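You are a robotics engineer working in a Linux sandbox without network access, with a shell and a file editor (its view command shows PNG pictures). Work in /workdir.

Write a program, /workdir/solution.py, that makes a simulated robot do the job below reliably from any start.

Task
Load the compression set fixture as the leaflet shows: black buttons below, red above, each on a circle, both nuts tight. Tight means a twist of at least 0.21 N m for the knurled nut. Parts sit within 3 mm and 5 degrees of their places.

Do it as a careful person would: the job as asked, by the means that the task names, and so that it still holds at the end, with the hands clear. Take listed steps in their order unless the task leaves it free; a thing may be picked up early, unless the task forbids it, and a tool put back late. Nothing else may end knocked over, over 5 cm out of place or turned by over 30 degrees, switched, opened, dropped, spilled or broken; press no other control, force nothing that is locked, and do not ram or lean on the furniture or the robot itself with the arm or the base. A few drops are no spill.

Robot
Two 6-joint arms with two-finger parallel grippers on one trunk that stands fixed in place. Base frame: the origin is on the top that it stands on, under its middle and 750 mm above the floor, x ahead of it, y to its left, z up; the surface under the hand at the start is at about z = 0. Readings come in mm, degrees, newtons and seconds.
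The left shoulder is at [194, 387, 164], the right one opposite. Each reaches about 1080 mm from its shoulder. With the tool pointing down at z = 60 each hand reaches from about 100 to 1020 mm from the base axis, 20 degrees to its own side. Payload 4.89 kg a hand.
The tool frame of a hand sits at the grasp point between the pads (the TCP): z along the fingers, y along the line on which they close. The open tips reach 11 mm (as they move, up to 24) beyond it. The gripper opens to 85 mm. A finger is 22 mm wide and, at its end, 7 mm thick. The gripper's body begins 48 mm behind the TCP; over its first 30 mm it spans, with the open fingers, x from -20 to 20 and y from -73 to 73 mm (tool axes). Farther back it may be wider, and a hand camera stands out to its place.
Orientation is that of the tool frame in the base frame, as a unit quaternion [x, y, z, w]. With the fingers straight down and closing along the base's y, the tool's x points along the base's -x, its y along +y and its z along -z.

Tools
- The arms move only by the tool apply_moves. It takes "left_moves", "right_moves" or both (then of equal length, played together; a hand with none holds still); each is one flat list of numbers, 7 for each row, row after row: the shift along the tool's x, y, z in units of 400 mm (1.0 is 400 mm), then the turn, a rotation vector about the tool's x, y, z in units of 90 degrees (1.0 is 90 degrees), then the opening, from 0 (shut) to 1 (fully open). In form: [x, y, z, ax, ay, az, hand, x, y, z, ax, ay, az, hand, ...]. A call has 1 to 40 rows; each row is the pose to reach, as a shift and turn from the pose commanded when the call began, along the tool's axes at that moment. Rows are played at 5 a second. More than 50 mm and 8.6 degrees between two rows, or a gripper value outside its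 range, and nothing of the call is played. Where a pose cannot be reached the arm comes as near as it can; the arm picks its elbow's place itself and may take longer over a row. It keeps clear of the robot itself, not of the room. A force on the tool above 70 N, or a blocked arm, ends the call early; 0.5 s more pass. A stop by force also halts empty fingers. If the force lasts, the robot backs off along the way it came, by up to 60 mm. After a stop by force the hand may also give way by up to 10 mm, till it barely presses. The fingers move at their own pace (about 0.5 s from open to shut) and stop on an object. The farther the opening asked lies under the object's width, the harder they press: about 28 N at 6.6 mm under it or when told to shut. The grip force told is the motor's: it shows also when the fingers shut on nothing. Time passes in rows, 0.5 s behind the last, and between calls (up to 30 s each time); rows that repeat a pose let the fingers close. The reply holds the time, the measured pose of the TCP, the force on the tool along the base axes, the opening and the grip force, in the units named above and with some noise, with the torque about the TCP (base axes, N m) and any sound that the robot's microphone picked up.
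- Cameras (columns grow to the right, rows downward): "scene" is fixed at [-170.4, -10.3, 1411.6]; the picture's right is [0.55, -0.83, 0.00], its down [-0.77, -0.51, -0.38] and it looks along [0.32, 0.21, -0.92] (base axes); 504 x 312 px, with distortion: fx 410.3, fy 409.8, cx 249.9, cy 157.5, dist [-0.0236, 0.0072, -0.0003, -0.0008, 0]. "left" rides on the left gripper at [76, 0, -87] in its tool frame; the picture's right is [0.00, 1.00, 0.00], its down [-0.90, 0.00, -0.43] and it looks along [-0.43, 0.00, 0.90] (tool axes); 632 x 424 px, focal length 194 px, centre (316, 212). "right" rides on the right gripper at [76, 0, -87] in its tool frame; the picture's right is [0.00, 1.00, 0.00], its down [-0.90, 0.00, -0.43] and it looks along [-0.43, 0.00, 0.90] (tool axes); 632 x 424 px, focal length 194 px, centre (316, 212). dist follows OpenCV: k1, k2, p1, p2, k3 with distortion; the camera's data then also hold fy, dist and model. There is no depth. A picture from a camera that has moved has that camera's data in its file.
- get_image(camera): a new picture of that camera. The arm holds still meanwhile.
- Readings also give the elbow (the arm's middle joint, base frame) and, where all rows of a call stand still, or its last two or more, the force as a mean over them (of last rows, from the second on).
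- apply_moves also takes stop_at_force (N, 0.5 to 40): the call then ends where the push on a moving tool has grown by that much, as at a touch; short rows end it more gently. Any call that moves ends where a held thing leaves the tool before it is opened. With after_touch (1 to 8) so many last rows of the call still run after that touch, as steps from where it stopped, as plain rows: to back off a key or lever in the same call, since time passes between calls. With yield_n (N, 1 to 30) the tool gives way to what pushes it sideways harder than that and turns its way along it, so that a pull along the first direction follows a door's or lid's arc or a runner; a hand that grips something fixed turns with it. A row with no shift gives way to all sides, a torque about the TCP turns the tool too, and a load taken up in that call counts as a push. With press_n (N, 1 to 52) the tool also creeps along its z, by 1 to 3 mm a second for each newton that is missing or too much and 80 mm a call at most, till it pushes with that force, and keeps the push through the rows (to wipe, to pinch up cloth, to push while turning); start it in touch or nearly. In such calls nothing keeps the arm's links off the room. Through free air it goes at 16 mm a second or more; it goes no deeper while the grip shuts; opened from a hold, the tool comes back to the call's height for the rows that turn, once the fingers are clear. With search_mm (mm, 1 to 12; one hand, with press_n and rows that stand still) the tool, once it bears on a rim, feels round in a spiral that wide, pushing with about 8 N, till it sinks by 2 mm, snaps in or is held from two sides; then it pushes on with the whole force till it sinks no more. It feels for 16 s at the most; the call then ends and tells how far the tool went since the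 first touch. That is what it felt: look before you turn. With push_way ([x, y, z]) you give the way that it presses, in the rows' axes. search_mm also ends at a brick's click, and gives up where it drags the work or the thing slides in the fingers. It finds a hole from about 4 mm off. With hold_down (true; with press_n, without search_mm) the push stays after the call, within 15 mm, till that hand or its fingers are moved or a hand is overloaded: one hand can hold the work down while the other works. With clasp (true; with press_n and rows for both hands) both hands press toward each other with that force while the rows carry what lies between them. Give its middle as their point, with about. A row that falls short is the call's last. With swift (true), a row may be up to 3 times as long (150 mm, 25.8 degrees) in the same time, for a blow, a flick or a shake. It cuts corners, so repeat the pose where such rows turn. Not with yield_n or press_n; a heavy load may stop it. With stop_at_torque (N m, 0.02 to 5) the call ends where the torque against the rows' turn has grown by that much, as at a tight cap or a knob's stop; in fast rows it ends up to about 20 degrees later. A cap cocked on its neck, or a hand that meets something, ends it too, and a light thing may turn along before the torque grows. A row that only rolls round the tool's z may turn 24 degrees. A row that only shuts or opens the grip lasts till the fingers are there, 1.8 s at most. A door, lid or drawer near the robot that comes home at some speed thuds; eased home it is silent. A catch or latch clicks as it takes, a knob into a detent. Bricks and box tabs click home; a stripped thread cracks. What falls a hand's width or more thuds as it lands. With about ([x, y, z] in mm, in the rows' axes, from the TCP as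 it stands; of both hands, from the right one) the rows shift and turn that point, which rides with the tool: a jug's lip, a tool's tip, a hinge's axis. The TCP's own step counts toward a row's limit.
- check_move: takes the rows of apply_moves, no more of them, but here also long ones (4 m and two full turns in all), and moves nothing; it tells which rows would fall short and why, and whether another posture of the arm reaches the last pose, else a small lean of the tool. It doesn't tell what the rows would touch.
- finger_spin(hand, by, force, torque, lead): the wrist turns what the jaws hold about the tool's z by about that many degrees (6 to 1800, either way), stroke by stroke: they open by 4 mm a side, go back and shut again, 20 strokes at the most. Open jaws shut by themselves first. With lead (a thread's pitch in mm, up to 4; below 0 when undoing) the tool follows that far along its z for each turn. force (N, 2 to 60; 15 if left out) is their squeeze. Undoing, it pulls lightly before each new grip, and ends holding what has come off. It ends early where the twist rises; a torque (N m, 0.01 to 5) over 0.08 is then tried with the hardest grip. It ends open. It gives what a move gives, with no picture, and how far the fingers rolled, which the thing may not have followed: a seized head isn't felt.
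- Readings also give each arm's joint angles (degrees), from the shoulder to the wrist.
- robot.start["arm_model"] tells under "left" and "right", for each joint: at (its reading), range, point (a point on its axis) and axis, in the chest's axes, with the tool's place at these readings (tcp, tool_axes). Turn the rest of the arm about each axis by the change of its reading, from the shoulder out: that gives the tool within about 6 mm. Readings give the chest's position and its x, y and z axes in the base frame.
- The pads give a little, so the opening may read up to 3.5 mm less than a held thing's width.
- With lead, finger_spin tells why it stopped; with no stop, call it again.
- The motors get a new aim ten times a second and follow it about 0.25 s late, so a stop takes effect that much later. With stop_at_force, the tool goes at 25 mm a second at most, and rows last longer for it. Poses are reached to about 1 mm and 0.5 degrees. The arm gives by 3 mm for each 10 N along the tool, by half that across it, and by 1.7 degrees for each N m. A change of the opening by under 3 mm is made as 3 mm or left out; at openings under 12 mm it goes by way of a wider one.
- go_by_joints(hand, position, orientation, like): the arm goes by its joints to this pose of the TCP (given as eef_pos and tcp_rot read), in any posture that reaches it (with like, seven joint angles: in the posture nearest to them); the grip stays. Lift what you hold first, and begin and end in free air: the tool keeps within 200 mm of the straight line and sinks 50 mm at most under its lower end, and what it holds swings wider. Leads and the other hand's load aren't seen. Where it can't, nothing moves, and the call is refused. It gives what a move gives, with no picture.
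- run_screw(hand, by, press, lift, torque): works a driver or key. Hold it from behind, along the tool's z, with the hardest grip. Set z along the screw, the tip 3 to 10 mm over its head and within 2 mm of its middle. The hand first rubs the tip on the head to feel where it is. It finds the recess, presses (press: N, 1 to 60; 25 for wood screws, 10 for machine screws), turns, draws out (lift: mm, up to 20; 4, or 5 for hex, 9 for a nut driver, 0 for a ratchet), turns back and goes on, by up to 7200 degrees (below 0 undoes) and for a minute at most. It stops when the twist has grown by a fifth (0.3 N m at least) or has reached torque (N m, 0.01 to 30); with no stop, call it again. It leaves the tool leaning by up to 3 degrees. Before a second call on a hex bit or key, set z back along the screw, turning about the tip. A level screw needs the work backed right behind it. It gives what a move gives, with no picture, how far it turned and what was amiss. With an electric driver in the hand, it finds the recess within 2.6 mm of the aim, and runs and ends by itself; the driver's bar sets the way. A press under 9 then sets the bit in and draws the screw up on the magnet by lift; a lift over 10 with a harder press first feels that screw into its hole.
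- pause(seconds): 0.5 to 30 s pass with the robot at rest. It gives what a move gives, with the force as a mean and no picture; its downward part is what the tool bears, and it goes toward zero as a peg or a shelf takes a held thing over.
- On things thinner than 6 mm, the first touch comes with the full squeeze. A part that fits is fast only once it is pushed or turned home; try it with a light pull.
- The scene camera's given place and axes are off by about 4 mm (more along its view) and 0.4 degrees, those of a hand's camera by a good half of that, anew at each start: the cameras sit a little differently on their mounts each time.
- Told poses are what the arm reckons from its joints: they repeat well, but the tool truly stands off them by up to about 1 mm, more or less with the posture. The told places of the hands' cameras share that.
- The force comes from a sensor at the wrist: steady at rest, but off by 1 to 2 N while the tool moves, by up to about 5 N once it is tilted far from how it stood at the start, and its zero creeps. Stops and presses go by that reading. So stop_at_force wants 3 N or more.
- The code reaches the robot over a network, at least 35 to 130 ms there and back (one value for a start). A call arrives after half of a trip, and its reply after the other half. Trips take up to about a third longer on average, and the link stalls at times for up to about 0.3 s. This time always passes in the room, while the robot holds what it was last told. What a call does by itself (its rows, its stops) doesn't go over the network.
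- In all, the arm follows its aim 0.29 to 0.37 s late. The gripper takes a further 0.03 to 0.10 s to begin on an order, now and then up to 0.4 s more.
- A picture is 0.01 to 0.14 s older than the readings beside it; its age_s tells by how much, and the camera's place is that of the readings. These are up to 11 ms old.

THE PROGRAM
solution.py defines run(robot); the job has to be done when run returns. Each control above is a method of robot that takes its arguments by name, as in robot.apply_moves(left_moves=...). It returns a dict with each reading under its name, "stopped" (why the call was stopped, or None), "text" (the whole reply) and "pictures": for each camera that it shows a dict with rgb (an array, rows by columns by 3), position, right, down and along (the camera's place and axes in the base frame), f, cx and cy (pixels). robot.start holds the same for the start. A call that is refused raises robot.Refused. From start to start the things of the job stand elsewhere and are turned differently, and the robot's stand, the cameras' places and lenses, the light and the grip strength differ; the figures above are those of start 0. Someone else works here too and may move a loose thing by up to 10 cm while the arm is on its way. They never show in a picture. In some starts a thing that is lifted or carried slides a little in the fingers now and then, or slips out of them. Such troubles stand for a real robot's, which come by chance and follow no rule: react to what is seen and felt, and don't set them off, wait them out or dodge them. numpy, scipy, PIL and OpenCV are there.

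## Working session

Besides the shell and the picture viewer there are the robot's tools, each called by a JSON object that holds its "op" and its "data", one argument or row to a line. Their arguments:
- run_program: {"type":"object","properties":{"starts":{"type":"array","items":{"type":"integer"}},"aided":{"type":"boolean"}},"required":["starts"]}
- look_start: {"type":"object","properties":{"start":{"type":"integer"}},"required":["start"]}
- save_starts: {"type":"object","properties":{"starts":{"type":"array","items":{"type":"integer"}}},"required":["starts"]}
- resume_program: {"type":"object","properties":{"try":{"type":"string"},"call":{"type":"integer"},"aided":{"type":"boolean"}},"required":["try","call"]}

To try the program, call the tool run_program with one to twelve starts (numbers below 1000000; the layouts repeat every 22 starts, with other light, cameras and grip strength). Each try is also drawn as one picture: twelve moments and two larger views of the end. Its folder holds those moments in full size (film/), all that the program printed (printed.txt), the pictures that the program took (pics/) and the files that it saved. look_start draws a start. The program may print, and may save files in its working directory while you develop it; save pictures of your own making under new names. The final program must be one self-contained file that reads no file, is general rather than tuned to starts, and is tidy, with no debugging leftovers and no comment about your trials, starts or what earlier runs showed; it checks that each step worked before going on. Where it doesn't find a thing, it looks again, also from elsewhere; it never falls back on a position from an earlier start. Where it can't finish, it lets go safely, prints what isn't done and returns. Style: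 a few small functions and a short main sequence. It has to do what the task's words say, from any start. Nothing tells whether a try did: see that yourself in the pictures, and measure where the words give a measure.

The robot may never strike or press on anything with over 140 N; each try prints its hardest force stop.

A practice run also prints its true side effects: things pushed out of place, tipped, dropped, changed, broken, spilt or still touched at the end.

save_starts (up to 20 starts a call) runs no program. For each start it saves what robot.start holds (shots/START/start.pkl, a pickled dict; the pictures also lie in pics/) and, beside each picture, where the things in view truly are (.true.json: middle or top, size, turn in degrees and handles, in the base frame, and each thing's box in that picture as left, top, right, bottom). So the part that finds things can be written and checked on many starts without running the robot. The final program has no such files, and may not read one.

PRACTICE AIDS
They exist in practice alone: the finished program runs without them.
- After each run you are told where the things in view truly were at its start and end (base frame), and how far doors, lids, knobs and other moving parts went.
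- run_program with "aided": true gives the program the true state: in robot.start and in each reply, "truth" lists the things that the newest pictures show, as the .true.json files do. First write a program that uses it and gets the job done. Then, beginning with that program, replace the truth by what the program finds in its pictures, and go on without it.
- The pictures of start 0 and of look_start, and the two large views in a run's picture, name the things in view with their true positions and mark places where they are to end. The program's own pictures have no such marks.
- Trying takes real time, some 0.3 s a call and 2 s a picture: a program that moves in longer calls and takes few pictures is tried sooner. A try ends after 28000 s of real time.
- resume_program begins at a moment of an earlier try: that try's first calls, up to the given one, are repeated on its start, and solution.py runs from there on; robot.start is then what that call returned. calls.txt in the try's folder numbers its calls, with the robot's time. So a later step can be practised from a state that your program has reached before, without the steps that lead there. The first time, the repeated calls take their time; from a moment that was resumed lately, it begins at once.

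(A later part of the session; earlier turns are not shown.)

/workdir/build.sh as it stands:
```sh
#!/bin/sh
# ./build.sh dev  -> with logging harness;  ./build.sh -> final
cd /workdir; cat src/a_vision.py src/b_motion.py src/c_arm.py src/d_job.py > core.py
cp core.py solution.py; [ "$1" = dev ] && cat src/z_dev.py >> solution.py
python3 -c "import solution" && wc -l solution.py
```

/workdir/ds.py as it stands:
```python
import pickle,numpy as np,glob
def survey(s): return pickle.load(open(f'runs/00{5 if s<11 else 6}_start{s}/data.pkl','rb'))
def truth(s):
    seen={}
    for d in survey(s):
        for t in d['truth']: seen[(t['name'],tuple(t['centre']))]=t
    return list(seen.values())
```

```bash
cd /workdir && cat src/d_job.py
```

```text
# ---------------------------------------------------------------- the workplace

# The leaflet's order: each part's kind, its place along the base and the height of its underside.
STACK = ([("ring", at, 17.0) for at in STUDS] + [("black", at, 17.0) for at in CIRCLES] + [("platen", 0.0, 29.5)]
         + [("ring", at, 37.5) for at in STUDS] + [("red", at, 37.5) for at in CIRCLES] + [("platen", 0.0, 50.0)]
         + [("nut", at, 66.0) for at in STUDS])
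PARK = {"left": (-351, 669, 430, 165, 0, 0), "right": (437, -286, 400, 0, 0, 0)}
LOOKOUTS = {"left": [(390, 450, 220, 0), (380, 620, 220, 0), (170, 660, 220, 60)],
            "right": [(530, 80, 330, 0), (350, 20, 220, 0), (190, 60, 220, 0), (200, 240, 220, 0), (370, 290, 220, 0)]}
LOOKOUT_CHANGES = [(0, 0, 0, 0), (30, 50, -50, 50), (30, -50, -50, -50)]
LOOK_DISTANCE = 80.0


class Workplace:
    """The two arms and all that is known to stand on the table."""

    def __init__(self, robot):
        self.arms = [Arm(robot, hand) for hand in ARM_FOOT]
        self.parts, self.loaded, self.base, self.bumps = [], [], None, 0
        self.doubtful = []  # sightings of the base far from its known place
        self.tries = Counter()  # how often each arm and lean was tried for the step in hand
        self.furniture = [Thing("leaflet", np.array([440.0, y, 0])) for y in (-400, 0, 400, 800)]
        self.clutter = np.full(TABLE.shape[:2], 99.0)

    def other(self, arm):
        return self.arms[arm is self.arms[0]]

    def working_arm(self):
        return min(self.arms, key=lambda arm: arm.parked)

    def seat(self, step):
        kind, along, height = step
        return Thing(kind, self.base.foot + along * direction(self.base.yaw) + height * UP, self.base.yaw)

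    def fixture(self):
        steps = [("base", 0, 0)] + [("stud", at, 0) for at in STUDS] + self.loaded
        return [self.seat(step) for step in steps] if self.base else []

    def deck(self):
        """The fixture's uppermost plate."""
        return [thing for thing in self.fixture() if thing.kind in LENGTH][-1]

    def obstacles(self):
        return self.parts + self.furniture + self.fixture()

    def loose(self, kind):
        return [part for part in self.parts if part.kind == kind]

    def note(self, seen):
        """Puts parts just seen in the place of what was thought to be there."""
        self.parts = seen + [old for old in self.parts if all(flat(old.foot - new.foot) > 16 for new in seen)]

    def missing(self):
        return [step for step in STACK if step not in self.loaded]

    def lacks(self, kind):
        return len(self.loose(kind)) < sum(step[0] == kind for step in self.missing())

    def distance(self, points, things):
        cells = np.moveaxis(points[..., :2] - TABLE[0, 0, :2], -1, 0) / TABLE_STEP
        clutter = outside(ndimage.map_coordinates(self.clutter, cells, order=1, cval=99) - 2, points[..., 2] - 28)
        return np.min([clutter] + [distance_to(thing, points) for thing in things], 0)

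    def room(self, arm, poses, spheres, things):
        """For each pose, the least gap between arm and things, the hand's gap to the robot, and the slack in reach."""
        links, _, roll, slack = posture(arm.hand, poses)
        hand = carried(poses, spheres)
        both = np.concatenate([links, hand], 1)
        gap = np.min(self.distance(both[..., :3], things) - both[..., 3], 1)
        trunk = np.min(distance_to_trunk(hand[..., :3]) - hand[..., 3], 1)
        upper_arm = np.linalg.norm(hand[:, :, None, :3] - links[:, None, :7, :3], axis=3).min(2) - hand[..., 3] - 82
        return gap, np.minimum(trunk, upper_arm.min(1)), np.where(abs(roll) < 168, slack, -1)


def routes(place, arm, goal):
    """Free ways to the goal pose, best first."""
    start, things, found = arm.pose, place.obstacles(), []
    hub = ARM_FOOT[arm.hand] + {"left": [270, 10, 0], "right": [240, 540, 0]}[arm.hand]
    for height in (125, 220, 340):
        first, last = (np.r_[pose[:2], max(height, pose[2]), pose[3:]] for pose in (start, goal))
        turned_first, turned_last = np.r_[first[:3], goal[3:]], np.r_[last[:3], start[3:]]
        via = np.r_[hub[:2], height]
        for middle in ([], [turned_first], [turned_last], [np.r_[via, start[3:]], np.r_[via, goal[3:]]]):
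            stops = [start, first, *middle, last, goal]
            legs = [arc(arm.hand, a, b) for a, b in zip(stops, stops[1:]) if np.abs(a - b).max() > 3]
            path = np.vstack(legs + [goal])
            gap, trunk, slack = place.room(arm, np.vstack([path, (path[1:] + path[:-1]) / 2]), arm.spheres(), things)
            wound = np.abs([unwound(arm.hand, pose) - pose for pose in path[::3]]).max() > 90
            if min(gap.min(), trunk.min(), slack.min()) > 0 and not wound:
                found.append((len(path) + 30 * np.exp(-gap.min() / 8) + 90 * np.exp(-trunk.min() / 15), path))
    return [path for _, path in sorted(found, key=lambda route: route[0])]


def way(place, arm, goal, onward=()):
    """The best path to the goal from which the arm can also go onward, if there is one."""
    return next((path for path in routes(place, arm, goal)[:3] if arm.can_follow(path, onward)), None)


def follow(place, arm, path):
    """Takes the arm along the path; where it meets something, it backs off."""
    arm.parked, behind = False, np.vstack([arm.pose, arm.pose, path[:-2]])
    if arm.play(path):
        place.bumps += 1
        arm.go(behind[np.linalg.norm(path - arm.pose, axis=1).argmin()])
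    if np.linalg.norm(arm.pose[:3] - path[-1, :3]) > 8:
        raise Trouble("the arm was stopped on its way")


def travel(place, arm, goal):
    """Takes the arm to the goal, and tells whether there was a way."""
    path = way(place, arm, goal)
    if path is not None:
        follow(place, arm, path)
    return path is not None


def park(place, arm):
    """Takes the arm out of the other one's way, and tells whether it could."""
    arm.parked = arm.parked or travel(place, arm, np.array(PARK[arm.hand], float))
    return arm.parked


# ---------------------------------------------------------------- finding things

def views_from(place, arm, lookouts, pitch=0):
    """Pictures from those of the lookouts (x, y, z and yaw) that the arm reaches."""
    for lookout in lookouts:
        if park(place, place.other(arm)) and travel(place, arm, unwound(arm.hand, np.r_[lookout, pitch, 0])):
            yield arm.look()


def views_of_table(place, change):
    for arm in sorted(place.arms, key=lambda arm: arm.parked):
        arm.opening = FULLY_OPEN
        yield from views_from(place, arm, np.add(LOOKOUTS[arm.hand], change))


def views_of(place, arm, spot):
    """Pictures of a spot: from where the hand is, then from other sides."""
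    yield arm.look()
    yaws = arm.pose[3] + np.array([90, -90, 0, 180, 45, -45])
    yield from views_from(place, arm, np.c_[spot * [1, 1, 0] + 45 * direction(yaws) + 120 * UP, yaws])


def survey(place):
    """Finds the base, the parts and whatever else stands on the table."""
    views = []
    for change in LOOKOUT_CHANGES:
        views += views_of_table(place, change)
        plates = merge([plate for view in views for plate in find_plates(view)], 25)
        bases = [Thing("base", plate.foot * [1, 1, 0], plate.yaw) for plate in plates if plate.kind == "base"]
        place.parts = [Thing("platen", np.r_[plate.foot[:2], HEIGHT["rest"]], plate.yaw)
                       for plate in plates if plate.kind == "platen"]
        if bases and not place.lacks("platen"):
            break
    if not bases:
        raise Trouble("the fixture's base was not found")
    place.base = bases[0]
    if direction(place.base.yaw) @ from_nearer_foot(place.base) > 0:
        place.base.yaw += 180  # the stud by the robot comes last, as an arm's shoulder may not pass over its nut
    place.furniture = find_leaflets(views) + [Thing("rest", part.foot * [1, 1, 0], part.yaw) for part in place.parts]
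    place.parts += [part for part in merge([p for view in views for p in find_rounds(view)], 16) if is_loose(place, part)]
    place.clutter = find_clutter(views, place.parts)


def calibrate(place, arm):
    """Finds the camera's true mount by looking at the base, or else at a platen, from all round."""
    for plate in [place.base] + place.loose("platen"):
        heading = posture(arm.hand, np.r_[plate.top, 0, 0, 0][None])[1][0]
        turns = ((0, 200), (-135, 125), (-45, 125), (45, 125), (135, 125), (135, 200))
        views = list(views_from(place, arm, [np.r_[plate.foot[:2], z, heading + roll] for roll, z in turns]))
        result = len(views) > 2 and adjust_camera(views, plate)
        if result:
            arm.mount = result[0]
            place.base = result[1] if plate is place.base else place.base
            return


def is_loose(place, part):
    """Whether a round part could stand as it was seen, on the table or on a plate, and is not yet loaded."""
    others = [thing for thing in place.obstacles() if thing.kind in LENGTH or thing.kind == "leaflet"] + place.fixture()
    borne = part.foot[2] == 0 or any(distance_to(thing, part.foot - UP) < 0 for thing in others)
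    return borne and all(distance_to(thing, part.foot + 9 * UP) > 8 for thing in others)


def find_on_edge(place, view, kind, seen):
    """Parts of the kind that stand on their edges on the table, away from the parts that were seen lying flat."""
    things = seen + place.furniture + place.fixture()
    spots = [spot for spot in blobs(view, kind, WIDTH[kind] / 2) if flat(spot - view.eye) < view.eye[2]
             and min(place.distance(spot[None], things)[0], distance_to_trunk(spot)) > 5]
    return [part for part in (fit_on_edge(view, kind, spot) for spot in spots) if part.score > 0.9]


def notice(place, view):
    """Brings the loose parts up to date with a picture; gives those that it shows."""
    levels = {0.0} | {round(plate.top[2], 1) for plate in [place.deck()] + place.loose("platen") if view.shows(plate.top)}
    seen = [part for z in levels for part in find_rounds(view, z) if is_loose(place, part)]
    seen += [plate for plate in find_plates(view, 15.0) if plate.kind == "platen" and flat(plate.foot - place.base.foot) > 50]
    seen = merge([part for part in seen if flat(part.foot - view.eye) < max(view.eye[2], 185)], 16)
    place.note(seen)
    fallen = merge([part for kind in filter(place.lacks, view.likeness) for part in find_on_edge(place, view, kind, seen)], 16)
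    place.note(fallen)
    return seen + fallen


def search(place, kind):
    """Looks round the hand, then over the whole table, till no part of the kind is lacking."""
    arm = place.working_arm()
    nearby = views_of(place, arm, arm.pose[:3])
    for view in chain(nearby, *(views_of_table(place, change) for change in LOOKOUT_CHANGES)):
        notice(place, view)
        if not place.lacks(kind):
            return


def base_sightings(place, view):
    """Places of the base, by the circles or the two rings on the fixture's uppermost plate."""
    z, yaw = place.deck().top[2], place.base.yaw
    fits = [fit_circles(view, np.r_[plate.foot[:2], z], turn(plate.yaw * UP))
            for plate in find_plates(view, z) if abs(plate.top[2] - z) < 2.5]
    slips = place.base.foot + np.outer(CIRCLES[::2], direction(yaw))  # where a ring or nut passes for the third circle
    marks = [(middle, axes[:, 0]) for middle, axes, support in fits if support > 0.7 and flat(middle - slips).min() > 6]
    rings = [part.foot for part in find_rounds(view, z)
             if part.kind == "ring" and all(flat(part.foot - loose.foot) > 28 for loose in place.loose("ring"))]
    marks += [((a + b) / 2, a - b) for a, b in combinations(rings, 2) if abs(flat(a - b) - 2 * STUDS[1]) < 2.5]
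    return [Thing("base", middle * [1, 1, 0], yaw + wrap(bearing(along) - yaw, 180)) for middle, along in marks]


def see_fixture(place, view):
    """Brings the base's place up to date, if the picture shows it; it takes two pictures to show it elsewhere."""
    sightings = base_sightings(place, view)
    for known, seen in product([place.base] + place.doubtful, sightings):
        if flat(seen.foot - known.foot) < 10:
            place.base, place.doubtful = seen, []
            return True
    place.doubtful = sightings or place.doubtful
    return False


def see_held_platen(arm):
    """Finds how a platen lies in the hand; it may have slid down or tipped."""
    if arm.held.kind != "platen":
        return
    view, axes = arm.look(), arm.axes @ arm.held_axes
    top = arm.foot_of_held() + HEIGHT["platen"] * axes[:, 2]
    fits = [fit_circles(view, top - slide * UP, axes, 5, 5, (7, 5, 3, 2.5, 2.5)) for slide in (0, 4, 8, 12)]
    top, axes, support = max(fits, key=lambda fit: fit[2])
    if support > 0.55:
        arm.held_foot, arm.held_axes = (top - HEIGHT["platen"] * axes[:, 2] - arm.pose[:3]) @ arm.axes, arm.axes.T @ axes


# ---------------------------------------------------------------- picking

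NO_LEAN = (0, 0)
LEANS = [(pitch, 0) for pitch in range(-36, 49, 12)]
TIPPING_LEANS = (60, 0), (-30, 0)  # the hand swings from the one to the other to tip a part by a quarter turn
STROKES = np.arange(45, 151, 15)  # how far the hand may turn a nut before it grips anew
PLATEN_END = 70.0  # where a platen is held to be slid, from its middle
SLIDE = 12.0  # how far down a part may have slid in the fingers


def lean_of(pose):
    return tuple(12 * np.round(pose[4:] / 12))


def grasp_pose(part, yaw, lean, tips=1.5):
    """The pose at which the shut fingers hold the part where it stands, their tips so far above its underside."""
    pose = np.r_[part.foot, yaw, lean]
    axes, pitch = tool_axes(pose), np.radians(lean[0])
    end = tips + PAD_HALF_WIDTH * abs(np.sin(pitch))
    towards_corner = np.clip(15 * pitch, -8, 8) * np.cos(pitch) * direction(yaw)
    return shifted(pose, end * UP - towards_corner - fingertip(WIDTH[part.kind] - 2) * axes[:, 2])


def stances(place, arm, part, lean):
    """Costs and poses at which the arm could hold the part where it stands, best first."""
    yaws = part.yaw + np.arange(0, 360, 180 if part.oblong else 15)
    poses = np.array([unwound(arm.hand, grasp_pose(part, yaw, lean)) for yaw in yaws])
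    above = [np.array([backed_off(pose, back) for pose in poses]) for back in (0, 15, 35, 55, LOOK_DISTANCE)]
    things = [t for t in place.obstacles() if t.kind == "leaflet"
              or t.top[2] > part.foot[2] + 3 and (t.kind != part.kind or flat(t.foot - part.foot) > 8)]
    gap, trunk, slack = np.min([place.room(arm, p, hand_spheres(WIDTH[part.kind] + JAW_PLAY), things) for p in above], 0)
    cost = (8 * np.exp(-gap / 4) + 23 * np.exp(-trunk / 12) + 3 * np.exp(-slack / 10) + 1.5 * max(lean[0] / 12, -lean[0] / 8) ** 1.5
            + (posture(arm.hand, poses)[2] / 130) ** 2 + abs(poses[:, 3] - arm.pose[3]) / 400
            + 3 * arm.parked + place.tries[arm, lean] ** 2)
    free = np.flatnonzero((gap > 1) & (trunk > 0) & (slack > 0))
    return [(cost[i], poses[i]) for i in free[np.argsort(cost[free])]]
< truncated lines 290-444 >
... = pose[2] - arm.pose[2]
        height = max(-sunk, 0) + 3
        yield sunk


def lower(arm, pose):
    """Lowers the held part till it rests on something, at about the pose."""
    arm.go(shifted(pose, SLIDE * UP), step=4, stop_at_force=8)
    for _ in range(3):
        if not arm.go(shifted(pose, -4 * UP), step=1.5, stop_at_force=5):
            raise Trouble(f"a {arm.held.kind} found nothing to rest on")
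        if arm.pose[2] < pose[2] + 1.5:
            return
    if arm.pose[2] > pose[2] + SLIDE + 3:
        raise Trouble(f"a {arm.held.kind} does not go down")


def set_down(arm, pose):
    arm.go(shifted(pose, (SLIDE + 10) * UP))
    lower(arm, pose)


def thread_on(arm, seat, pose):
    """Feels the held ring or platen on to the studs and lowers it."""
    if not any(sunk > 3.5 for sunk in pecks(arm, shifted(pose, (HEIGHT["stud"] - seat.foot[2]) * UP))):
        raise Trouble(f"a {seat.kind} does not go on its stud")
    lower(arm, np.r_[arm.pose[:2], pose[2:]])


def stroke_angle(place, arm, nut, pose):
    """How far the hand can turn the nut in one stroke from the pose."""
    _, planned = best_stroke(stances(place, arm, nut, lean_of(pose)), pose)
    for angle in STROKES[STROKES <= planned][::-1]:
        path = screwing(pose, nut.foot, angle)
        if all(map(arm.can_follow, with_margin([*path, backed_off(path[-1], LOOK_DISTANCE)]))):
            return int(angle)
    place.tries[arm, lean_of(pose)] += 5
    raise Trouble("there is no room to turn a nut")


def start_nut(place, arm, seat, pose):
    """Turns the held nut on its stud under light pressure, till it holds against a pull."""
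    angle = stroke_angle(place, arm, seat, pose)
    for _ in pecks(arm, shifted(pose, (HEIGHT["stud"] - seat.foot[2]) * UP)):
        arm.play(screwing(arm.pose, arm.foot_of_held(), angle), press_n=4, push_way=(-UP @ arm.axes).tolist())
        if arm.go(shifted(arm.pose, 8 * UP), step=1, stop_at_force=9) and arm.pose[2] > pose[2] - 4:
            return
    raise Trouble("a nut does not take its thread")


def withdraw(arm):
    arm.release()
    arm.go(backed_off(arm.pose, np.clip(170 - arm.pose[2], 0, LOOK_DISTANCE)))


def hover_at_seat(place, arm, step, lean):
    seat = place.seat(step)
    poses = [pose_for(arm, seat, pose) for _, pose in seat_stances(place, arm, seat, lean)]
    pose = hover(place, arm, poses, rise_over(seat))
    if pose is None:
        place.tries[arm, lean] += 5
        raise Trouble(f"the seat of a {seat.kind} cannot be reached")
    return pose


def inspect(place, arm, steps):
    """Looks at the fixture anew; those of the steps' buttons that it does not see on their circles are missing."""
    buttons, fixture_seen = dict.fromkeys(steps), False
    for view in views_of(place, arm, place.deck().top):
        fixture_seen = see_fixture(place, view) or fixture_seen
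        buttons = {step: fit_round(view, step[0], place.seat(step).foot) or seen for step, seen in buttons.items()}
        if fixture_seen and all(buttons.values()):
            break
    for step, seen in buttons.items():
        if not seen or flat(seen.foot - place.seat(step).foot) > 2:
            place.loaded.remove(step)
            raise Trouble(f"a {step[0]} button is off its circle")


def deliver(place, step, arm, lean):
    """Puts the held part on its seat, as the fixture now stands, and checks that it sits there."""
    kind = step[0]
    hover_at_seat(place, arm, step, lean)
    any(see_fixture(place, view) for view in islice(views_of(place, arm, place.deck().top), 3 if kind == "platen" else 7))
    pose, seat = hover_at_seat(place, arm, step, lean), place.seat(step)
    if kind in BUTTONS:
        set_down(arm, pose)
    elif kind == "nut":
        start_nut(place, arm, seat, pose)
    else:
        see_held_platen(arm)
        thread_on(arm, seat, pose_for(arm, seat, pose))
    withdraw(arm)
    place.loaded.append(step)
    inspect(place, arm, [step for step in place.loaded if step[0] == kind and kind in BUTTONS])


def free_spots(place, kind):
    """Places on the table, between the arms, with room for a part and the fingers; score is that room."""
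    cells = TABLE[::5, ::5].reshape(-1, 3)
    cells = cells[(flat(cells - ARM_FOOT["left"]) > 275) & (flat(cells - ARM_FOOT["right"]) < 880)
                  & (abs(cells[:, 0] - 290) < 140) & (cells[:, 1] > -40)]
    for yaw in range(0, 180, 15) if kind == "platen" else [0]:
        spine = np.linspace(-1, 1, 9)[:, None, None] * direction(yaw) * (LENGTH.get(kind, WIDTH[kind]) - WIDTH[kind] / 2) / 2
        rooms = place.distance(cells + spine + UP, place.obstacles()).min(0) - WIDTH[kind] / 2
        yield from (Thing(kind, cell, yaw, room) for cell, room in zip(cells, rooms) if room > 12)


def spots_for_held(place, arm):
    spots = free_spots(place, arm.held.kind)
    return sorted(spots, key=lambda spot: flat(spot.foot - arm.pose[:3]) / 20 - min(spot.score, 45))[:80]


def set_aside(place, arm):
    """Puts the held part where the other arm reaches it too, or else back where it was."""
    part, lean = arm.held, lean_of(arm.pose)
    tips_clear = part.kind != "platen" or arm.held_foot[2] > fingertip(arm.gap)
    shared = (spot for spot in spots_for_held(place, arm)
              if tips_clear and stances(place, place.other(arm), spot, NO_LEAN) and stances(place, arm, spot, lean))
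    for spot in chain(islice(shared, 8), [part]):
        poses = [pose_for(arm, spot, pose) for _, pose in stances(place, arm, spot, lean)[:3]]
        pose = hover(place, arm, poses, rise=SLIDE + 10)
        if pose is not None:
            see_held_platen(arm)
            set_down(arm, pose_for(arm, spot, pose))
            withdraw(arm)
            place.parts.append(spot)
            return
    raise Trouble(f"there is no free spot for a {part.kind}")


def tip_over(arm, part):
    """Tips a round part by a quarter turn towards its yaw; gives it as it lies then."""
    tipped, (before, after) = replace(part, tilt=part.tilt - ON_EDGE), TIPPING_LEANS
    pose, swung = grasp_pose(part, part.yaw, before, tips=max(part.height / 2 - 7, 1.5)), np.r_[0, 0, 0, part.yaw, after]
    arm.go(backed_off(arm.pose, 26), rest=0)
    reach_down(arm, pose)
    arm.grip(part)
    middle = arm.held_foot + part.height / 2 * UP @ arm.axes
    swung[:3] = part.foot + tipped.height / 2 * UP - tool_axes(swung) @ middle
    arm.go(shifted(pose, 25 * UP), rest=0)
    arm.go(shifted(swung, 20 * UP))
    arm.go(shifted(swung, -4 * UP), step=2, stop_at_force=5)
    arm.release()
    return tipped


def tipping_spots(place, arm, leans):
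    """The held part at free spots, each with a yaw at which the hand has room in all of the leans."""
    for spot in spots_for_held(place, arm)[::4]:
        costs = [{round(pose[3]): cost for cost, pose in stances(place, arm, spot, lean)} for lean in leans]
        for yaw in sorted(set.intersection(*map(set, costs)), key=lambda yaw: sum(cost[yaw] for cost in costs))[:2]:
            yield replace(arm.held, foot=spot.foot, yaw=yaw)


def turn_up(place, arm, lean):
    """Takes the held part, which had fallen over, to a free spot and tips it there till it is upright."""
    leans = (lean, *TIPPING_LEANS)
    for part in tipping_spots(place, arm, leans):
        poses = [grasp_pose(part, part.yaw, lean) for lean in leans]
        pose = hover(place, arm, [pose_for(arm, part, poses[0])], rise=SLIDE + 10)
        if pose is not None and all(map(arm.can_follow, with_margin(poses))):
            set_down(arm, pose)
            arm.release()
            while part.tilt != UPRIGHT:
                part = tip_over(arm, part)
            place.parts.append(part)
            return


def regroup(place):
    """After a step that failed: lifts the hand clear, empties it and takes a fresh look."""
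    arm = place.working_arm()
    if arm.held and not arm.go(shifted(arm.pose, max(125 - arm.pose[2], 0) * UP), step=5, stop_at_force=25):
        set_aside(place, arm)
    else:
        withdraw(arm)
    notice(place, arm.look())


def persist(place, work, *arguments):
    """Does a piece of work, beginning it anew after a mishap or to change the grip."""
    place.tries.clear()
    for tries_left in reversed(range(8)):
        try:
            return work(place, *arguments)
        except Trouble:
            if not tries_left or place.bumps > 1:
                raise
        try:
            regroup(place)
        except Trouble:
            regroup(place)


def load_next(place):
    step = place.missing()[0]
    arm, lean = fetch(place, step)
    if arm.held.tilt != UPRIGHT:
        turn_up(place, arm, lean)
        raise Trouble(f"a {step[0]} had fallen over")
    deliver(place, step, arm, lean)


# ---------------------------------------------------------------- tightening

SNUG, TIGHT, FIRM = 0.18, 0.25, 0.28  # twists in N m; what counts as tight leaves a margin for the sensor's noise


def hover_at_nut(place, nut):
    """Brings a hand before a nut on its stud; gives the arm, its pose for a grip and how far it may turn."""
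    plans = [(ways, arm) for arm in place.arms for lean in LEANS if (ways := seat_stances(place, arm, nut, lean))]
    for ways, arm in sorted(plans, key=lambda plan: plan[0][0][0]):
        arm.opening = WIDTH["nut"] + JAW_PLAY
        pose = hover(place, arm, [pose for _, pose in ways[:8]])
        if pose is not None:
            place.tries[arm, lean_of(pose)] += 1
            nut.foot = (fit_round(arm.look(), "nut", nut.foot) or nut).foot
            pose = grasp_pose(nut, pose[3], lean_of(pose), tips=3)
            return arm, pose, stroke_angle(place, arm, nut, shifted(pose, (place.deck().top[2] - nut.foot[2] - 2) * UP))
    raise Trouble("a nut cannot be reached")


def feel(arm, pose):
    """The height at which the shut fingertips meet something, at about the pose."""
    opening, arm.opening = arm.opening, 0
    arm.go(shifted(pose, 14 * UP))
    touched = [arm.go(shifted(pose, -6 * UP), step=step, stop_at_force=5) for step in (2.5, 1)]
    height = tip_corner(arm.pose)[2]
    arm.go(shifted(pose, 20 * UP))
    arm.set_jaws(opening)
    if not touched[-1]:
        raise Trouble("the fingers found nothing to touch")
    return height


def feel_platen(place, arm, nut, pose):
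    """Feels the upper platen's height beside a nut, with the hand turned as for the pose, and comes back."""
    middle = place.deck().top
    spots = [Thing("nut", middle + share * (nut.foot - middle) * [1, 1, 0], nut.yaw) for share in (0.5, 0.35, 0)]
    touches = [on_tips(spot.foot, free) for spot in spots for _, free in stances(place, arm, spot, lean_of(pose))]
    touch = hover(place, arm, sorted(touches, key=lambda touch: abs(touch[3] - pose[3]) // 10)[:8])
    if touch is not None:
        height = feel(arm, touch)
        if hover(place, arm, [pose]) is not None:
            return height
    place.tries[arm, lean_of(pose)] += 5
    raise Trouble("the upper platen cannot be reached")


def turn_nut(arm, nut, pose, by, stroke):
    reach_down(arm, pose)
    for angle in np.diff(np.r_[0:by:stroke, by]):
        path = screwing(pose, nut.foot, angle)
        arm.stroke(path)
        pose[2] = path[-1, 2]
    arm.go(backed_off(pose, 35))


def run_down(place, nut, gap_left):
    """Turns a nut down till the fingertips feel that it stands gap_left above the platen."""
    arm, pose, stroke = hover_at_nut(place, nut)
    platen, seated = feel_platen(place, arm, nut, pose), place.deck().top[2]
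    for _ in range(9):
        gap = feel(arm, on_tips(np.r_[nut.foot[:2], seated + HEIGHT["nut"]], pose)) - HEIGHT["nut"] - platen
        nut.foot[2] = seated + gap
        if gap < gap_left + 0.08:
            return withdraw(arm)
        by = (0.75 * (gap - gap_left) + 0.05) / PITCH * 360
        turn_nut(arm, nut, grasp_pose(nut, pose[3], lean_of(pose), tips=5), by, stroke)
    raise Trouble("a nut does not run down its thread")


def nip_up(place, nut):
    """Turns a nut on by a little in the hardest grip, step by step; gives the highest twist that it bore."""
    arm, pose, _ = hover_at_nut(place, nut)
    reach_down(arm, pose)
    at_rest, highest, arm.opening = arm.twist_about(nut.foot), 0, 0
    arm.play(pose[None], rest=0)
    for turned in range(4, STROKES[0], 4):
        arm.play(screwing(arm.pose, nut.foot, 4)[1:], rest=0)
        highest = max(highest, arm.twist_about(nut.foot) - at_rest)
        if highest > FIRM or highest < SNUG and turned > 30:
            break
    withdraw(arm)
    return highest


def tighten(place):
    """Levels the nuts first and then works them by turns, as buttons creep out from under a slanting platen."""
    nuts = [place.seat(step) for step in STACK[:-3:-1]]
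    for nut, gap_left in zip(nuts, (0.16, 0.1)):
        persist(place, run_down, nut, gap_left)
    twist = others_twist = 0
    for _ in range(20):
        previous, twist = twist, persist(place, nip_up, nuts[0])
        if min(previous, twist) > TIGHT:
            return
        if twist > min(others_twist - 0.1, TIGHT):  # else this nut lags, and has to catch up first
            nuts, others_twist = nuts[::-1], twist
    raise Trouble("the nuts do not come tight")


def views_from_side(place):
    """Pictures that look in between the fixture's plates."""
    yaws = place.base.yaw + np.array([90, -90, 65, -65, 115, -115, 50, -50])
    for arm in sorted(place.arms, key=lambda arm: arm.parked):
        arm.opening = FULLY_OPEN
        yield from views_from(place, arm, np.c_[place.base.foot - 65 * direction(yaws) + 100 * UP, yaws], pitch=-48)


def check_buttons(place):
    """Checks, to about a millimetre more than is allowed, that no button has crept away while the nuts were turned."""
    inspect(place, place.working_arm(), [])
    buttons = [thing for thing in place.fixture() if thing.kind in BUTTONS]
    looks = ([creep(view, button) for button in buttons] for view in islice(views_from_side(place), 3))
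    kept = any(flat(shifts - np.median(shifts, 0)).max() < 4 for shifts in looks)
    park(place, place.working_arm())
    if not kept:
        raise Trouble("the buttons are not all seen on their circles")


# ---------------------------------------------------------------- the job

def stand_back(place):
    """Sets down whatever is still held and takes the hands away."""
    arm = place.working_arm()
    if arm.held:
        arm.go(np.r_[arm.pose[:2], 15, arm.pose[3:]], step=3, stop_at_force=6)
    withdraw(arm)
    if not park(place, arm):
        travel(place, arm, shifted(arm.pose, [40, 0, 100]))


def run(robot):
    place = Workplace(robot)
    try:
        survey(place)
        for arm in reversed(place.arms):
            calibrate(place, arm)
        while place.missing():
            persist(place, load_next)
        tighten(place)
        check_buttons(place)
    except Trouble as trouble:
        print(f"Not finished, with {len(place.loaded)} of {len(STACK)} parts on the fixture: {trouble}.")
    with suppress(Trouble):
        stand_back(place)
```

```bash
cd /workdir && sed -n 286,450p src/d_job.py; cat src/z_dev.py; cat sm.py; cat t13.py; cat exp_g.py
```

```text
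            + (posture(arm.hand, poses)[2] / 130) ** 2 + abs(poses[:, 3] - arm.pose[3]) / 400
            + 3 * arm.parked + place.tries[arm, lean] ** 2)
    free = np.flatnonzero((gap > 1) & (trunk > 0) & (slack > 0))
    return [(cost[i], poses[i]) for i in free[np.argsort(cost[free])]]


def best_stroke(ways, pose):
    """Cost and angle of the best clockwise turn from the pose that stays among the free stances."""
    costs = {round((pose[3] - free[3]) / 15): cost for cost, free in ways}
    return min((max(costs.get(i, np.inf) for i in range(angle // 15 + 1)) + 600 / angle, angle) for angle in STROKES)


def seat_stances(place, arm, seat, lean):
    """The stances at a seat; at a nut's, the hand needs room to turn."""
    ways = stances(place, arm, seat, lean)
    if seat.kind == "nut":
        ways = [(cost, pose) for _, pose in ways if (cost := best_stroke(ways, pose)[0]) < np.inf]
    return sorted(ways, key=lambda way: way[0])


def approach(place, arm, poses, rise):
    """The first of the poses that the arm reaches from rise above, and the path to a look's distance before it."""
    for pose in poses if park(place, place.other(arm)) else []:
        start = backed_off(pose, LOOK_DISTANCE)
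        onward = with_margin([start, shifted(pose, rise * UP), shifted(pose, -3 * UP)])
        path = [] if np.abs(start - arm.pose).max() < 5 else way(place, arm, start, onward)
        if path is not None:
            return pose, path
    return None, []


def hover(place, arm, poses, rise=0.0):
    """Takes the arm to a look's distance before one of the poses; gives that pose, or None."""
    pose, path = approach(place, arm, poses, rise)
    if len(path):
        follow(place, arm, path)
    return pose


def rise_over(seat):
    """From how far above its seat a part is lowered."""
    return SLIDE + (10 if seat.kind in BUTTONS else HEIGHT["stud"] - seat.foot[2])


def reaches(place, seat, arm, lean):
    return approach(place, arm, [pose for _, pose in seat_stances(place, arm, seat, lean)], rise_over(seat))[0] is not None


def grips(place, step):
    """Ways to take a part for the step; those that do not lead straight to the seat cost more."""
    for arm, lean in product(place.arms, LEANS):
        onward = seat_stances(place, arm, place.seat(step), lean)
        for part, along in product(place.loose(step[0]), (0, -PLATEN_END, PLATEN_END) if step[0] == "platen" else [0]):
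            off_centre, direct = along * direction(part.yaw), bool(onward) and not along
            extra = onward[0][0] if direct else 50 + abs(along) / 2
            on_fixture = distance_to(place.deck(), part.foot) < 1
            if ways := stances(place, arm, part.moved(off_centre), lean):
                yield ways[0][0] + extra - 80 * on_fixture, [pose for _, pose in ways[:8]], arm, part, off_centre, direct


def choose_grip(place, step):
    """Brings a hand before the part that is best to take for the step."""
    reaches_seat = cache(partial(reaches, place, place.seat(step)))
    for _, poses, arm, part, off_centre, direct in sorted(grips(place, step), key=lambda grip: grip[0]):
        arm.opening, lean = WIDTH[part.kind] + JAW_PLAY, lean_of(poses[0])
        if (not direct or reaches_seat(arm, lean)) and (pose := hover(place, arm, poses)) is not None:
            place.tries[arm, lean] += 1
            return arm, pose, part, off_centre, direct
    raise Trouble(f"no {step[0]} was found within reach")


def look_closely(place, arm, part):
    """The part as the hand's camera now shows it; the looking ends when it has turned up elsewhere."""
    place.parts.remove(part)
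    others = len(place.loose(part.kind))
    for view in views_of(place, arm, part.foot):
        for seen in notice(place, view):
            if seen.kind == part.kind and flat(seen.foot - part.foot) < 8:
                return seen
        if len(place.loose(part.kind)) > others and not place.lacks(part.kind):
            break
    raise Trouble(f"a {part.kind} is not where it was")


def reach_down(arm, pose):
    arm.go(backed_off(pose, 26))
    if arm.go(pose, step=5, stop_at_force=8):
        raise Trouble("something is in the fingers' way")


def feel_for_collar(arm, nut, pose):
    """Notes whether the nut that the pose would grip is turned over, by the width of its top."""
    opening = arm.opening
    reach_down(arm, shifted(pose, 12 * UP))
    arm.set_jaws(WIDTH["nut"] / 2)
    narrow = WIDTH["nut"] / 2 + 2 < arm.gap < WIDTH["nut"] - 4
    arm.set_jaws(opening)
    if narrow:
        arm.go(backed_off(pose, LOOK_DISTANCE))
        knurl_drop = sum(KNURL) - HEIGHT["nut"]
        nut.foot[:2] = (fit_round(arm.look(), "nut", nut.foot - knurl_drop * UP) or nut).foot[:2]
        nut.tilt = TURNED_OVER


def draw_out(place, arm):
    """Slides the platen that is held by one end a little away from the robot; its rest may come along."""
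    platen = arm.held
    shift = 28 * max(direction(platen.yaw + np.array([90, -90])), key=lambda across: across @ from_nearer_foot(platen))
    arm.go(shifted(arm.pose, shift), step=5, stop_at_force=20)
    arm.release()
    place.parts.append(platen.moved(shift))
    place.furniture += [thing.moved(shift) for thing in place.furniture if thing.kind == "rest"]


def fetch(place, step):
    """Picks up a part for the step; gives the arm that holds it and the hand's lean."""
    if place.lacks(step[0]):
        search(place, step[0])
    arm, pose, part, off_centre, direct = choose_grip(place, step)
    part, lean = look_closely(place, arm, part), lean_of(pose)
    yaw = pose[3] + wrap(part.yaw - pose[3], 180) if part.oblong else pose[3]
    on_rest = part.kind == "platen" and part.foot[2] > HEIGHT["rest"] - 3
    pose = grasp_pose(part.moved(off_centre), yaw, lean, tips=-5 if on_rest and direct else 1.5)
    if hover(place, arm, [pose]) is None:
        raise Trouble(f"a {part.kind} cannot be reached")
    place.parts.remove(part)
    if part.kind == "nut" and part.tilt == UPRIGHT:
        feel_for_collar(arm, part, pose)
    reach_down(arm, pose)
    arm.grip(part)
    if off_centre.any():
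        draw_out(place, arm)
        raise Trouble("a platen lies too near the robot to be lifted")
    arm.go(backed_off(pose, LOOK_DISTANCE))
    return arm, lean


# ---------------------------------------------------------------- placing

PECKS = np.vstack([np.zeros((3, 3)), 1.2 * direction(np.arange(0, 360, 60)), 2.4 * direction(np.arange(0, 360, 40))])


def pose_for(arm, seat, pose):
    """The pose near the given one that stands the held part on the seat."""
    yaw = bearing((tool_axes(pose) @ arm.held_axes)[:, 0])
    yaw += wrap(seat.yaw - yaw, 180) if seat.kind == "platen" else 0
    axes = turn(yaw * UP) @ arm.held_axes.T
    return pose_of(arm.hand, seat.foot - axes @ arm.held_foot, axes)


def pecks(arm, pose):
    """Lowers the held part on a stud's end again and again, round about the pose; yields how far it sank."""
    height = SLIDE
    for offset in PECKS:
        arm.go(shifted(pose, offset + height * UP))
        for _ in range(2):
            if not arm.go(shifted(pose, offset - 6 * UP), step=1, stop_at_force=6):
                break
        sunk = pose[2] - arm.pose[2]
        height = max(-sunk, 0) + 3
        yield sunk


def lower(arm, pose):
    """Lowers the held part till it rests on something, at about the pose."""


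# ================= development harness (not part of the final program) =================
import pickle as _pk, time as _tm, traceback as _tb, functools as _ft
np.set_printoptions(suppress=True, precision=2, linewidth=220)
TRACED = 'survey calibrate adjust_camera fetch deliver thread_on start_nut stroke_angle inspect hover park set_aside look_closely search regroup see_fixture see_held_platen lower draw_out feel_for_collar tip_over turn_up find_on_edge reaches feel feel_platen turn_nut run_down nip_up stand_back check_buttons creep'.split()
_L = []; _P = []; _depth = [0]
def _say(*a):
    _L.append('  ' * _depth[0] + ' '.join(str(x) for x in a))
def _fmt(x):
    if isinstance(x, Thing): return f"{x.kind}{x.foot.round(2)}y{x.yaw:.1f}" + (f"T{x.tilt}s{x.score:.2f}" if x.tilt else '')
    if isinstance(x, Arm): return x.hand
    if isinstance(x, (Workplace, View)): return ''
    if isinstance(x, np.ndarray): return str(x.round(2)) if x.size <= 9 else f'arr{x.shape}'
    if isinstance(x, (list, tuple)): return '(' + ','.join(_fmt(y) for y in x) + ')' if len(x) < 5 else f'list{len(x)}'
    if isinstance(x, float): return f'{x:.2f}'
    return str(x)
_stack = []
def _snap(place):
    T = getattr(place.arms[0].robot, 'truth', None) or []; b = [x for x in T if x['name'] == 'fixture base']
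    if not b: return
    c = np.array(b[0]['centre']); R = turn(b[0]['yaw'] * UP).T; o = []
    for x in T:
        q = R @ (np.array(x['centre']) - c); k = x['name'].split()[-1][0]
        if k in 'bn' and x is not b[0] and abs(q[0]) < 100 and abs(q[1]) < 40: o.append((k, x['centre'][2] > 33, round(q[0]), f"{q[0]:.0f},{q[1]:.0f}" if k == 'b' else f"n{x['centre'][2]:.0f}@{x['yaw']:.0f}"))
    _say(f"SNAP t{place.arms[0].robot.t:.0f}", c[:2], ' '.join(x[3] for x in sorted(o)))
def _trace(name):
    if name not in globals(): return
    f = globals()[name]
    @_ft.wraps(f)
    def g(*a, **k):
        n = len(_L); _say('>', name, *[_fmt(x) for x in a]); _depth[0] += 1; _stack.append((name, [_pk.loads(_pk.dumps(x.__dict__)) if isinstance(x, Thing) else x if isinstance(x,(tuple,str,np.ndarray)) else None for x in a]))
        try: r = f(*a, **k)
        except Trouble as e:
            if not getattr(e,'told',0): _say('!! TROUBLE', e); e.told = 1
            raise
        finally: _depth[0] -= 1; _stack.pop()
        if name == 'see_fixture' and r: r0 = r; r = a[0].base
        if name == 'see_held_platen' and a[0].held.kind == 'platen': _say('held', a[0].held_foot, Rotation.from_matrix(a[0].axes @ a[0].held_axes).as_euler('ZYX', degrees=True))
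        if len(_L) == n + 1:
            if name == 'park' and r: _L.pop()
            else: _L[-1] += ' -> ' + _fmt(r)
        else: _say('<', name, _fmt(r))
        if name in ('run_down', 'nip_up', 'stand_back'): _snap(a[0])
        return bool(r) if name == 'see_fixture' else r
    globals()[name] = g
for _n in TRACED: _trace(_n)
class _Spy:
    def __init__(s, r): s.truth = None; s.r = r; s.start = r.start; s.Refused = r.Refused; s.n = 0; s.t = r.start['time']; s.place = None; s.last = dict(r.start)
    def __getattr__(s, name):
        def call(**k):
            s.n += 1
            try: o = getattr(s.r, name)(**k)
            except s.Refused as e:
                _say(f'#{s.n}', name, 'REFUSED', e); raise
            if name == 'finger_spin' and not hasattr(_Spy, 'k'): _Spy.k = 1; _say([(a, b) for a, b in o.items() if not a.startswith(('left', 'right', 'text', 'pictures', 'truth','chest'))])
            if o.get('truth'): s.truth = o['truth']
            h = k.get('hand') or k.get('camera') or ('left' if 'left_moves' in k else 'right')
            opt = {a: b for a, b in k.items() if not a.endswith('_moves')}
            if name == 'get_image':
                arm = [a for a in s.place.arms if a.hand == h][0]; p = dict(o['pictures'][h]); p['rgb'] = cv2.imencode('.png', p['rgb'])[1]
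                _P.append(dict(n=s.n, hand=h, pic=p, truth=o.get('truth'), pose=arm.pose, gap=arm.gap, mount=arm.mount, stack=list(_stack), loaded=len(s.place.loaded),
                               held=arm.held and (arm.held.kind, arm.held_foot, arm.held_axes), base=s.place.base and dict(s.place.base.__dict__)))
                _say(f'#{s.n} pic', len(_P) - 1, *([(t['centre'], t['yaw']) for t in o.get('truth') or [] if 'nut' in t['name'] or 'base' in t['name']] if len(s.place.loaded) > 12 else []))
            elif name == 'check_move':
                if 'short' in o['text']: _say(f'#{s.n} check', o['text'][:20], o['text'][o['text'].find('(row'):][:90])
            else:
                s.t = o['time']; e = Rotation.from_matrix(Rotation.from_quat(o[h + '_tcp_rot']).as_matrix() @ DOWN).as_euler('ZYX', degrees=True)
                _say(f'#{s.n} t{s.t:.0f}', name if name != 'apply_moves' else f"{h[0]}{len(k[h + '_moves']) // 7}", opt or '', o[h + '_eef_pos'], e.round(1), 'F', o[h + '_contact_force'], 'T', o[h + '_ft_torque'], 'w', o[h + '_opening'], o[h + '_grip_force'], repr(o['stopped']) if 'stop_at_torque' in k else '',
                     *[l.replace('; the commanded pose is now the measured one','').replace('the force on the tool changed by as much as was asked','force') for l in o['text'].split('\n') if not l.startswith(('time', 'left_', 'right_', 'chest', 'left j', 'right j')) and l.strip()])
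            return o
        return call
_run = run; _init = Workplace.__init__
def run(robot):
    spy = _Spy(robot); t0 = _tm.time()
    def init(self, r): _init(self, r); spy.place = self
    Workplace.__init__ = init
    try: _run(spy)
    except Exception: _say(_tb.format_exc()); print(_tb.format_exc()[-600:])
    finally:
        print(f'loaded {len(spy.place.loaded)} sim {spy.t:.0f}s calls {spy.n} pics {len(_P)} real {_tm.time() - t0:.0f}s')
        open('log.txt', 'w').write('\n'.join(_L) + '\n'); _pk.dump(_P, open('pics.pkl', 'wb'))
import sys,re,glob
# one line per event of note
for d in sorted(glob.glob(f'runs/{sys.argv[1]}*'),key=lambda d:(d[:8],int(d.split('start')[1]))):
    L=open(d+'/log.txt').read().split('\n'); cur=''; ev=[]; pk=[]; sp=[]; n=0
    for i,l in enumerate(L):
        s=l.strip()
        if s.startswith('> fetch'): cur=s[9:].replace('.00','')
        if s.startswith('> work_nut'): cur='spin'
        if s.startswith('!! TROUBLE'): ev.append(f'   {cur} L{i+1} {s[11:]}')
        elif any(k in s for k in('> search','REFUSED','passed its limit','blocked','sound','Traceback','left the tool','fell short','Error')): ev.append(f'   {cur} L{i+1} {s[:24]}..{s[-80:] if len(s)>60 else s[24:]}')
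        if s.startswith(('> thread_on','> start_nut')): n=0; kind=s.split()[3][0]
        if "'stop_at_force': 6" in s: n+=1
        if s.startswith(('< thread_on','< start_nut')) and n: pk.append(f'{kind}{n}')
        if s.startswith('< nip_up'): sp.append(s.split()[2])
        if 'torque grew' in s: sp.append('Q')
    print('==',d[5:],f"L{int(d.split('start')[1])%22}",'pushes',*pk,'| spins',*sp,'| checks failed',sum(' check ' in l for l in L), '| lost fixture',sum('see_fixture' in l and 'False' in l for l in L))
    for e in ev[:25]: print(e)
# offline planning table per layout
from t12 import *
PL=pickle.load(open('places.pkl','rb'))
for s in map(int,sys.argv[1:] or range(22)):
    place=Workplace(R()); place.base,place.parts,place.furniture,place.clutter=PL[s]
    for a in place.arms: a.parked=False
    out=[];t=time.time()
    for step in STACK:
        best=list(grips(place,step))
        if not best: out.append(step[0]+':NONE')
        else:
            c,poses,arm,part,off,direct=min(best,key=lambda x:x[0]); place.parts.remove(part); out.append(f"{arm.hand[0]}{int(poses[0][4]) or ''}{'DRAG' if off.any() else '' if direct else 'RELAY'}:{c:.0f}")
        place.loaded.append(step)
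    sp=[min([(round(w[0][0]),a.hand[0]+str(l[0]),int(best_stroke(stances(place,a,n,l),w[0][1])[1])) for a in place.arms for l in LEANS for w in [seat_stances(place,a,n,l)] if w] or [None]) for at in STUDS for n in [place.seat(("nut",at,58))]]
    print(s,' '.join(out),sp,f'{time.time()-t:.0f}s',flush=True)

# experiment: tip parts over on purpose, then let the normal flow right them
def spoil(place, kind, tilt):
    step = [s for s in STACK if s[0] == kind][0]
    arm, lean = persist(place, fetch, step)
    arm.held.tilt = tilt
    n = len(place.parts)
    turn_up(place, arm, lean)
    assert len(place.parts) == n + 1
    part = place.parts.pop()
    withdraw(arm)
    for v in islice(views_of(place, arm, part.foot), 3): pass
    return part, step

def right(place, step, foot):
    others = [p for p in place.loose(step[0])]
    def work(place):
        if place.lacks(step[0]): search(place, step[0])
        for p in place.loose(step[0]):
            if not any(flat(p.foot - o.foot) < 10 for o in others): place.only = p
        arm, lean = fetch(place, step)
        if arm.held.tilt != UPRIGHT:
            turn_up(place, arm, lean)
            raise Trouble("had fallen over")
        return arm
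    arm = persist(place, work)
    set_aside(place, arm); arm.look(); place.only = None

_grips = grips
def grips(place, step):
    return [g for g in _grips(place, step) if getattr(place, 'only', None) in (None, g[3])]

def run(robot):
    place = Workplace(robot)
    survey(place)
    for arm in reversed(place.arms):
        calibrate(place, arm)
    for kind, tilt in (("nut", 180), ("nut", 90), ("black", 90), ("ring", 90), ("red", 180), ("nut", 90)):
        try:
            _say('=====', kind, tilt)
            part, step = spoil(place, kind, tilt)
            right(place, step, part.foot)
        except Trouble as e:
            _say('FAILED', e); place.only = None; regroup(place)
```

```bash
cd /workdir && cp -r src src_old8 && ./build.sh dev && (time python3 t13.py > /tmp/plan_before.txt) 2>&1 | tail -3; cat /tmp/plan_before.txt
```

```text
1498 solution.py
real	0m0.421s
user	0m0.494s
sys	0m0.080s
```

```bash
cd /workdir && python3 t13.py 2>&1 | tail; cat t12.py; ls *.py | tr '\n' ' '
```

```text
  File "/workdir/core.py", line 540, in __init__
    self.read(robot.start)
    ~~~~~~~~~^^^^^^^^^^^^^
  File "/workdir/core.py", line 545, in read
    self.gap, self.force, self.torque = (reply[f"{self.hand}_{key}"] for key in ("opening", "contact_force", "ft_torque"))
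    ^^^^^^^^^^^^^^^^^^^^^^^^^^^^^^^^^
  File "/workdir/core.py", line 545, in <genexpr>
    self.gap, self.force, self.torque = (reply[f"{self.hand}_{key}"] for key in ("opening", "contact_force", "ft_torque"))
                                         ~~~~~^^^^^^^^^^^^^^^^^^^^^^
KeyError: 'left_contact_force'
# offline: survey on stored pictures + planning per layout
import core,time,sys,pickle
from core import *
from ds import *
np.set_printoptions(suppress=True,precision=1,linewidth=200)
class R:
    start={f'{h}_{k}':v for h,p in(('left',[282,761,304]),('right',[470,59,279])) for k,v in(('eef_pos',p),('tcp_rot',[0,1,0,0]),('opening',85),('grip_force',0),('ft_torque',[0,0,0]))}
def build(s):
    place=Workplace(R()); V=[View(d['pic'],np.array(d['pos'],float),85,np.zeros(6)) for d in survey_(s)]
    core.views_of_table=lambda p,c: V if c==(0,0,0,0) else print('   extra round') or []
    core.survey(place); return place
import ds; survey_=ds.survey
if __name__=='__main__':
  out={}
  for s in range(22):
    t=time.time(); place=build(s); T=truth(s)
    err=[min(flat(p.foot-x['centre']) for x in T) for p in place.parts+[place.base]]
    print(s,f'{time.time()-t:.1f}s',{k:len(place.loose(k)) for k in('ring','black','red','nut','platen')},'maxerr',round(max(err),1),'platen z',[round(p.foot[2],1) for p in place.loose('platen')],'base yaw',round(place.base.yaw))
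    out[s]=(place.base,place.parts,place.furniture,place.clutter)
  pickle.dump(out,open('places.pkl','wb'))
core.py ds.py ed.py exp_a.py exp_b.py exp_c.py exp_d.py exp_e.py exp_f.py exp_g.py exp_head.py exp_head2.py exp_nut.py exp_probe.py lay.py lg.py lib0.py m1.py mont.py rp.py sm.py solution.py t1.py t10.py t11.py t12.py t13.py t14.py t15.py t16.py t17.py t18.py t19.py t2.py t20.py t21.py t22.py t23.py t24.py t25.py t26.py t27.py t28.py t29.py t3.py t30.py t31.py t32.py t33.py t34.py t35.py t36.py t37.py t4.py t5.py t6.py t7.py t8.py t9.py tn.py tr.py tw.py 
```

```bash
cd /workdir && sed -i "s/('ft_torque',\[0,0,0\]))/('ft_torque',[0,0,0]),('contact_force',[0,0,0]))/" t12.py && (time python3 t13.py > /tmp/plan_before.txt) 2>&1 | tail -3; cat /tmp/plan_before.txt
```

```text
real	5m43.356s
user	5m41.465s
sys	0m0.071s
0 l:1 r:1 r:0 r:1 r:2 l:1 l:0 r:1 r:0 r:1 r:1 r12:5 l:5 r:5 [(5, 'l0', 150), (5, 'r0', 150)] 14s
1 r:1 r:10 r:1 r:2 r:9 l24:13 r:1 r-12:11 r:1 r:2 r:7 l24:13 r:6 l36:34 [(5, 'r0', 150), (21, 'r0', 60)] 14s
2 l:0 r:1 r:0 r:0 r:1 l:1 l:0 r:1 r:0 r:1 r:1 l:1 r:5 r:11 [(5, 'l0', 150), (5, 'r0', 150)] 15s
3 r:1 r:1 r:0 r:3 r:15 l:3 r:1 r:1 r:0 l:1 r-12:15 l:2 r:5 l36:24 [(5, 'l0', 150), (6, 'r0', 150)] 15s
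4 r:1 r:1 r:0 r:1 r-12:13 l12:6 r:1 r:2 r:1 r:2 l12:6 l:5 l:5 r:6 [(5, 'l0', 150), (6, 'r0', 150)] 17s
5 l:0 l:1 r:0 r:1 r:1 l:1 r:1 r:6 r:1 r:1 r:2 l:4 l:5 l:5 [(5, 'l0', 150), (5, 'l0', 150)] 15s
6 l:1 r:1 l:0 r:1 r:1 l:1 l:0 l12:5 l:0 r:1 r:2 l:2 l:5 l-12:16 [(5, 'l0', 150), (5, 'r0', 150)] 15s
7 l:1 r:1 l:0 r:1 r:1 l12:5 l:0 r:1 l:0 r:1 r-12:19 l12:7 l:5 r:6 [(5, 'l0', 150), (6, 'r0', 150)] 15s
8 r:1 r:1 r:0 r:0 r:2 r:2 r:1 r:2 r:0 r:0 r-12:6 r36:38 r:5 l:7 [(5, 'r0', 150), (5, 'r0', 150)] 14s
9 l:1 r:1 r:0 r:0 r:1 l:1 l:1 r:1 r:0 r:1 r:1 r12:4 l:5 r:11 [(5, 'l0', 150), (5, 'l0', 150)] 17s
10 l:0 r:1 r:0 r:0 r:1 l:1 r:1 r:1 r:0 r:1 r:4 l:2 r:5 r:7 [(5, 'l0', 150), (5, 'r0', 150)] 17s
11 l:1 r:1 r:0 r:0 r:1 l:5 l:0 r-12:8 r:0 r:0 r:0 l:4 l:5 r:6 [(5, 'l0', 150), (5, 'r0', 150)] 16s
12 r:2 l:1 r:2 r:1 r:1 l:1 r:1 r:1 r:1 r:1 r:4 l12:5 r:5 r:5 [(5, 'l0', 150), (5, 'l0', 150)] 16s
13 r:1 r:3 r:1 r:1 r:5 l:5 r:1 l12:4 r:1 r:1 r:1 l12:5 l:5 l12:12 [(5, 'l0', 150), (10, 'r-12', 90)] 17s
14 r:1 r:1 r:0 r:0 r:4 l:3 l:1 r:3 r:0 r:0 r:1 l:1 l:5 r:6 [(5, 'l0', 150), (6, 'r0', 150)] 16s
15 l:1 r:1 l:0 r:0 r:1 l:1 l:0 r:1 l:0 r:0 r-12:8 l:2 l:5 l:10 [(5, 'l0', 150), (5, 'r0', 150)] 16s
16 l:1 r:1 r:0 r:0 r:1 l:1 r:5 r:8 r:0 r:0 r:0 l:2 r:5 r:5 [(5, 'l0', 150), (5, 'r0', 150)] 17s
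17 r:1 l:2 r:0 r:0 r:1 l:2 r:1 ring:NONE r:0 r:0 r:0 l:2 l:5 r-12:16 [(5, 'l0', 150), (6, 'l0', 135)] 15s
18 r:1 r:4 r:0 r:0 r:0 l:3 r-12:11 ring:NONE r:0 r:0 r:1 l:5 r:5 r:8 [(5, 'l0', 150), (6, 'r0', 150)] 15s
19 r:1 r:1 r:0 r:0 r-12:11 l:4 l:1 r-12:16 r:0 r:0 r:0 l:4 l:5 r:6 [(5, 'l0', 150), (6, 'r0', 150)] 16s
20 r:1 r:1 r:0 r:0 r:1 l:3 r-12:8 r-12:11 r:1 r:1 l:3 l:5 l:5 r-12:16 [(5, 'l0', 150), (6, 'r0', 150)] 17s
21 l:0 r:1 r:0 r:1 r:4 l:1 r:1 r:1 r:0 r:0 r:0 l:1 r:5 r:14 [(5, 'l0', 150), (5, 'r0', 150)] 16s
```

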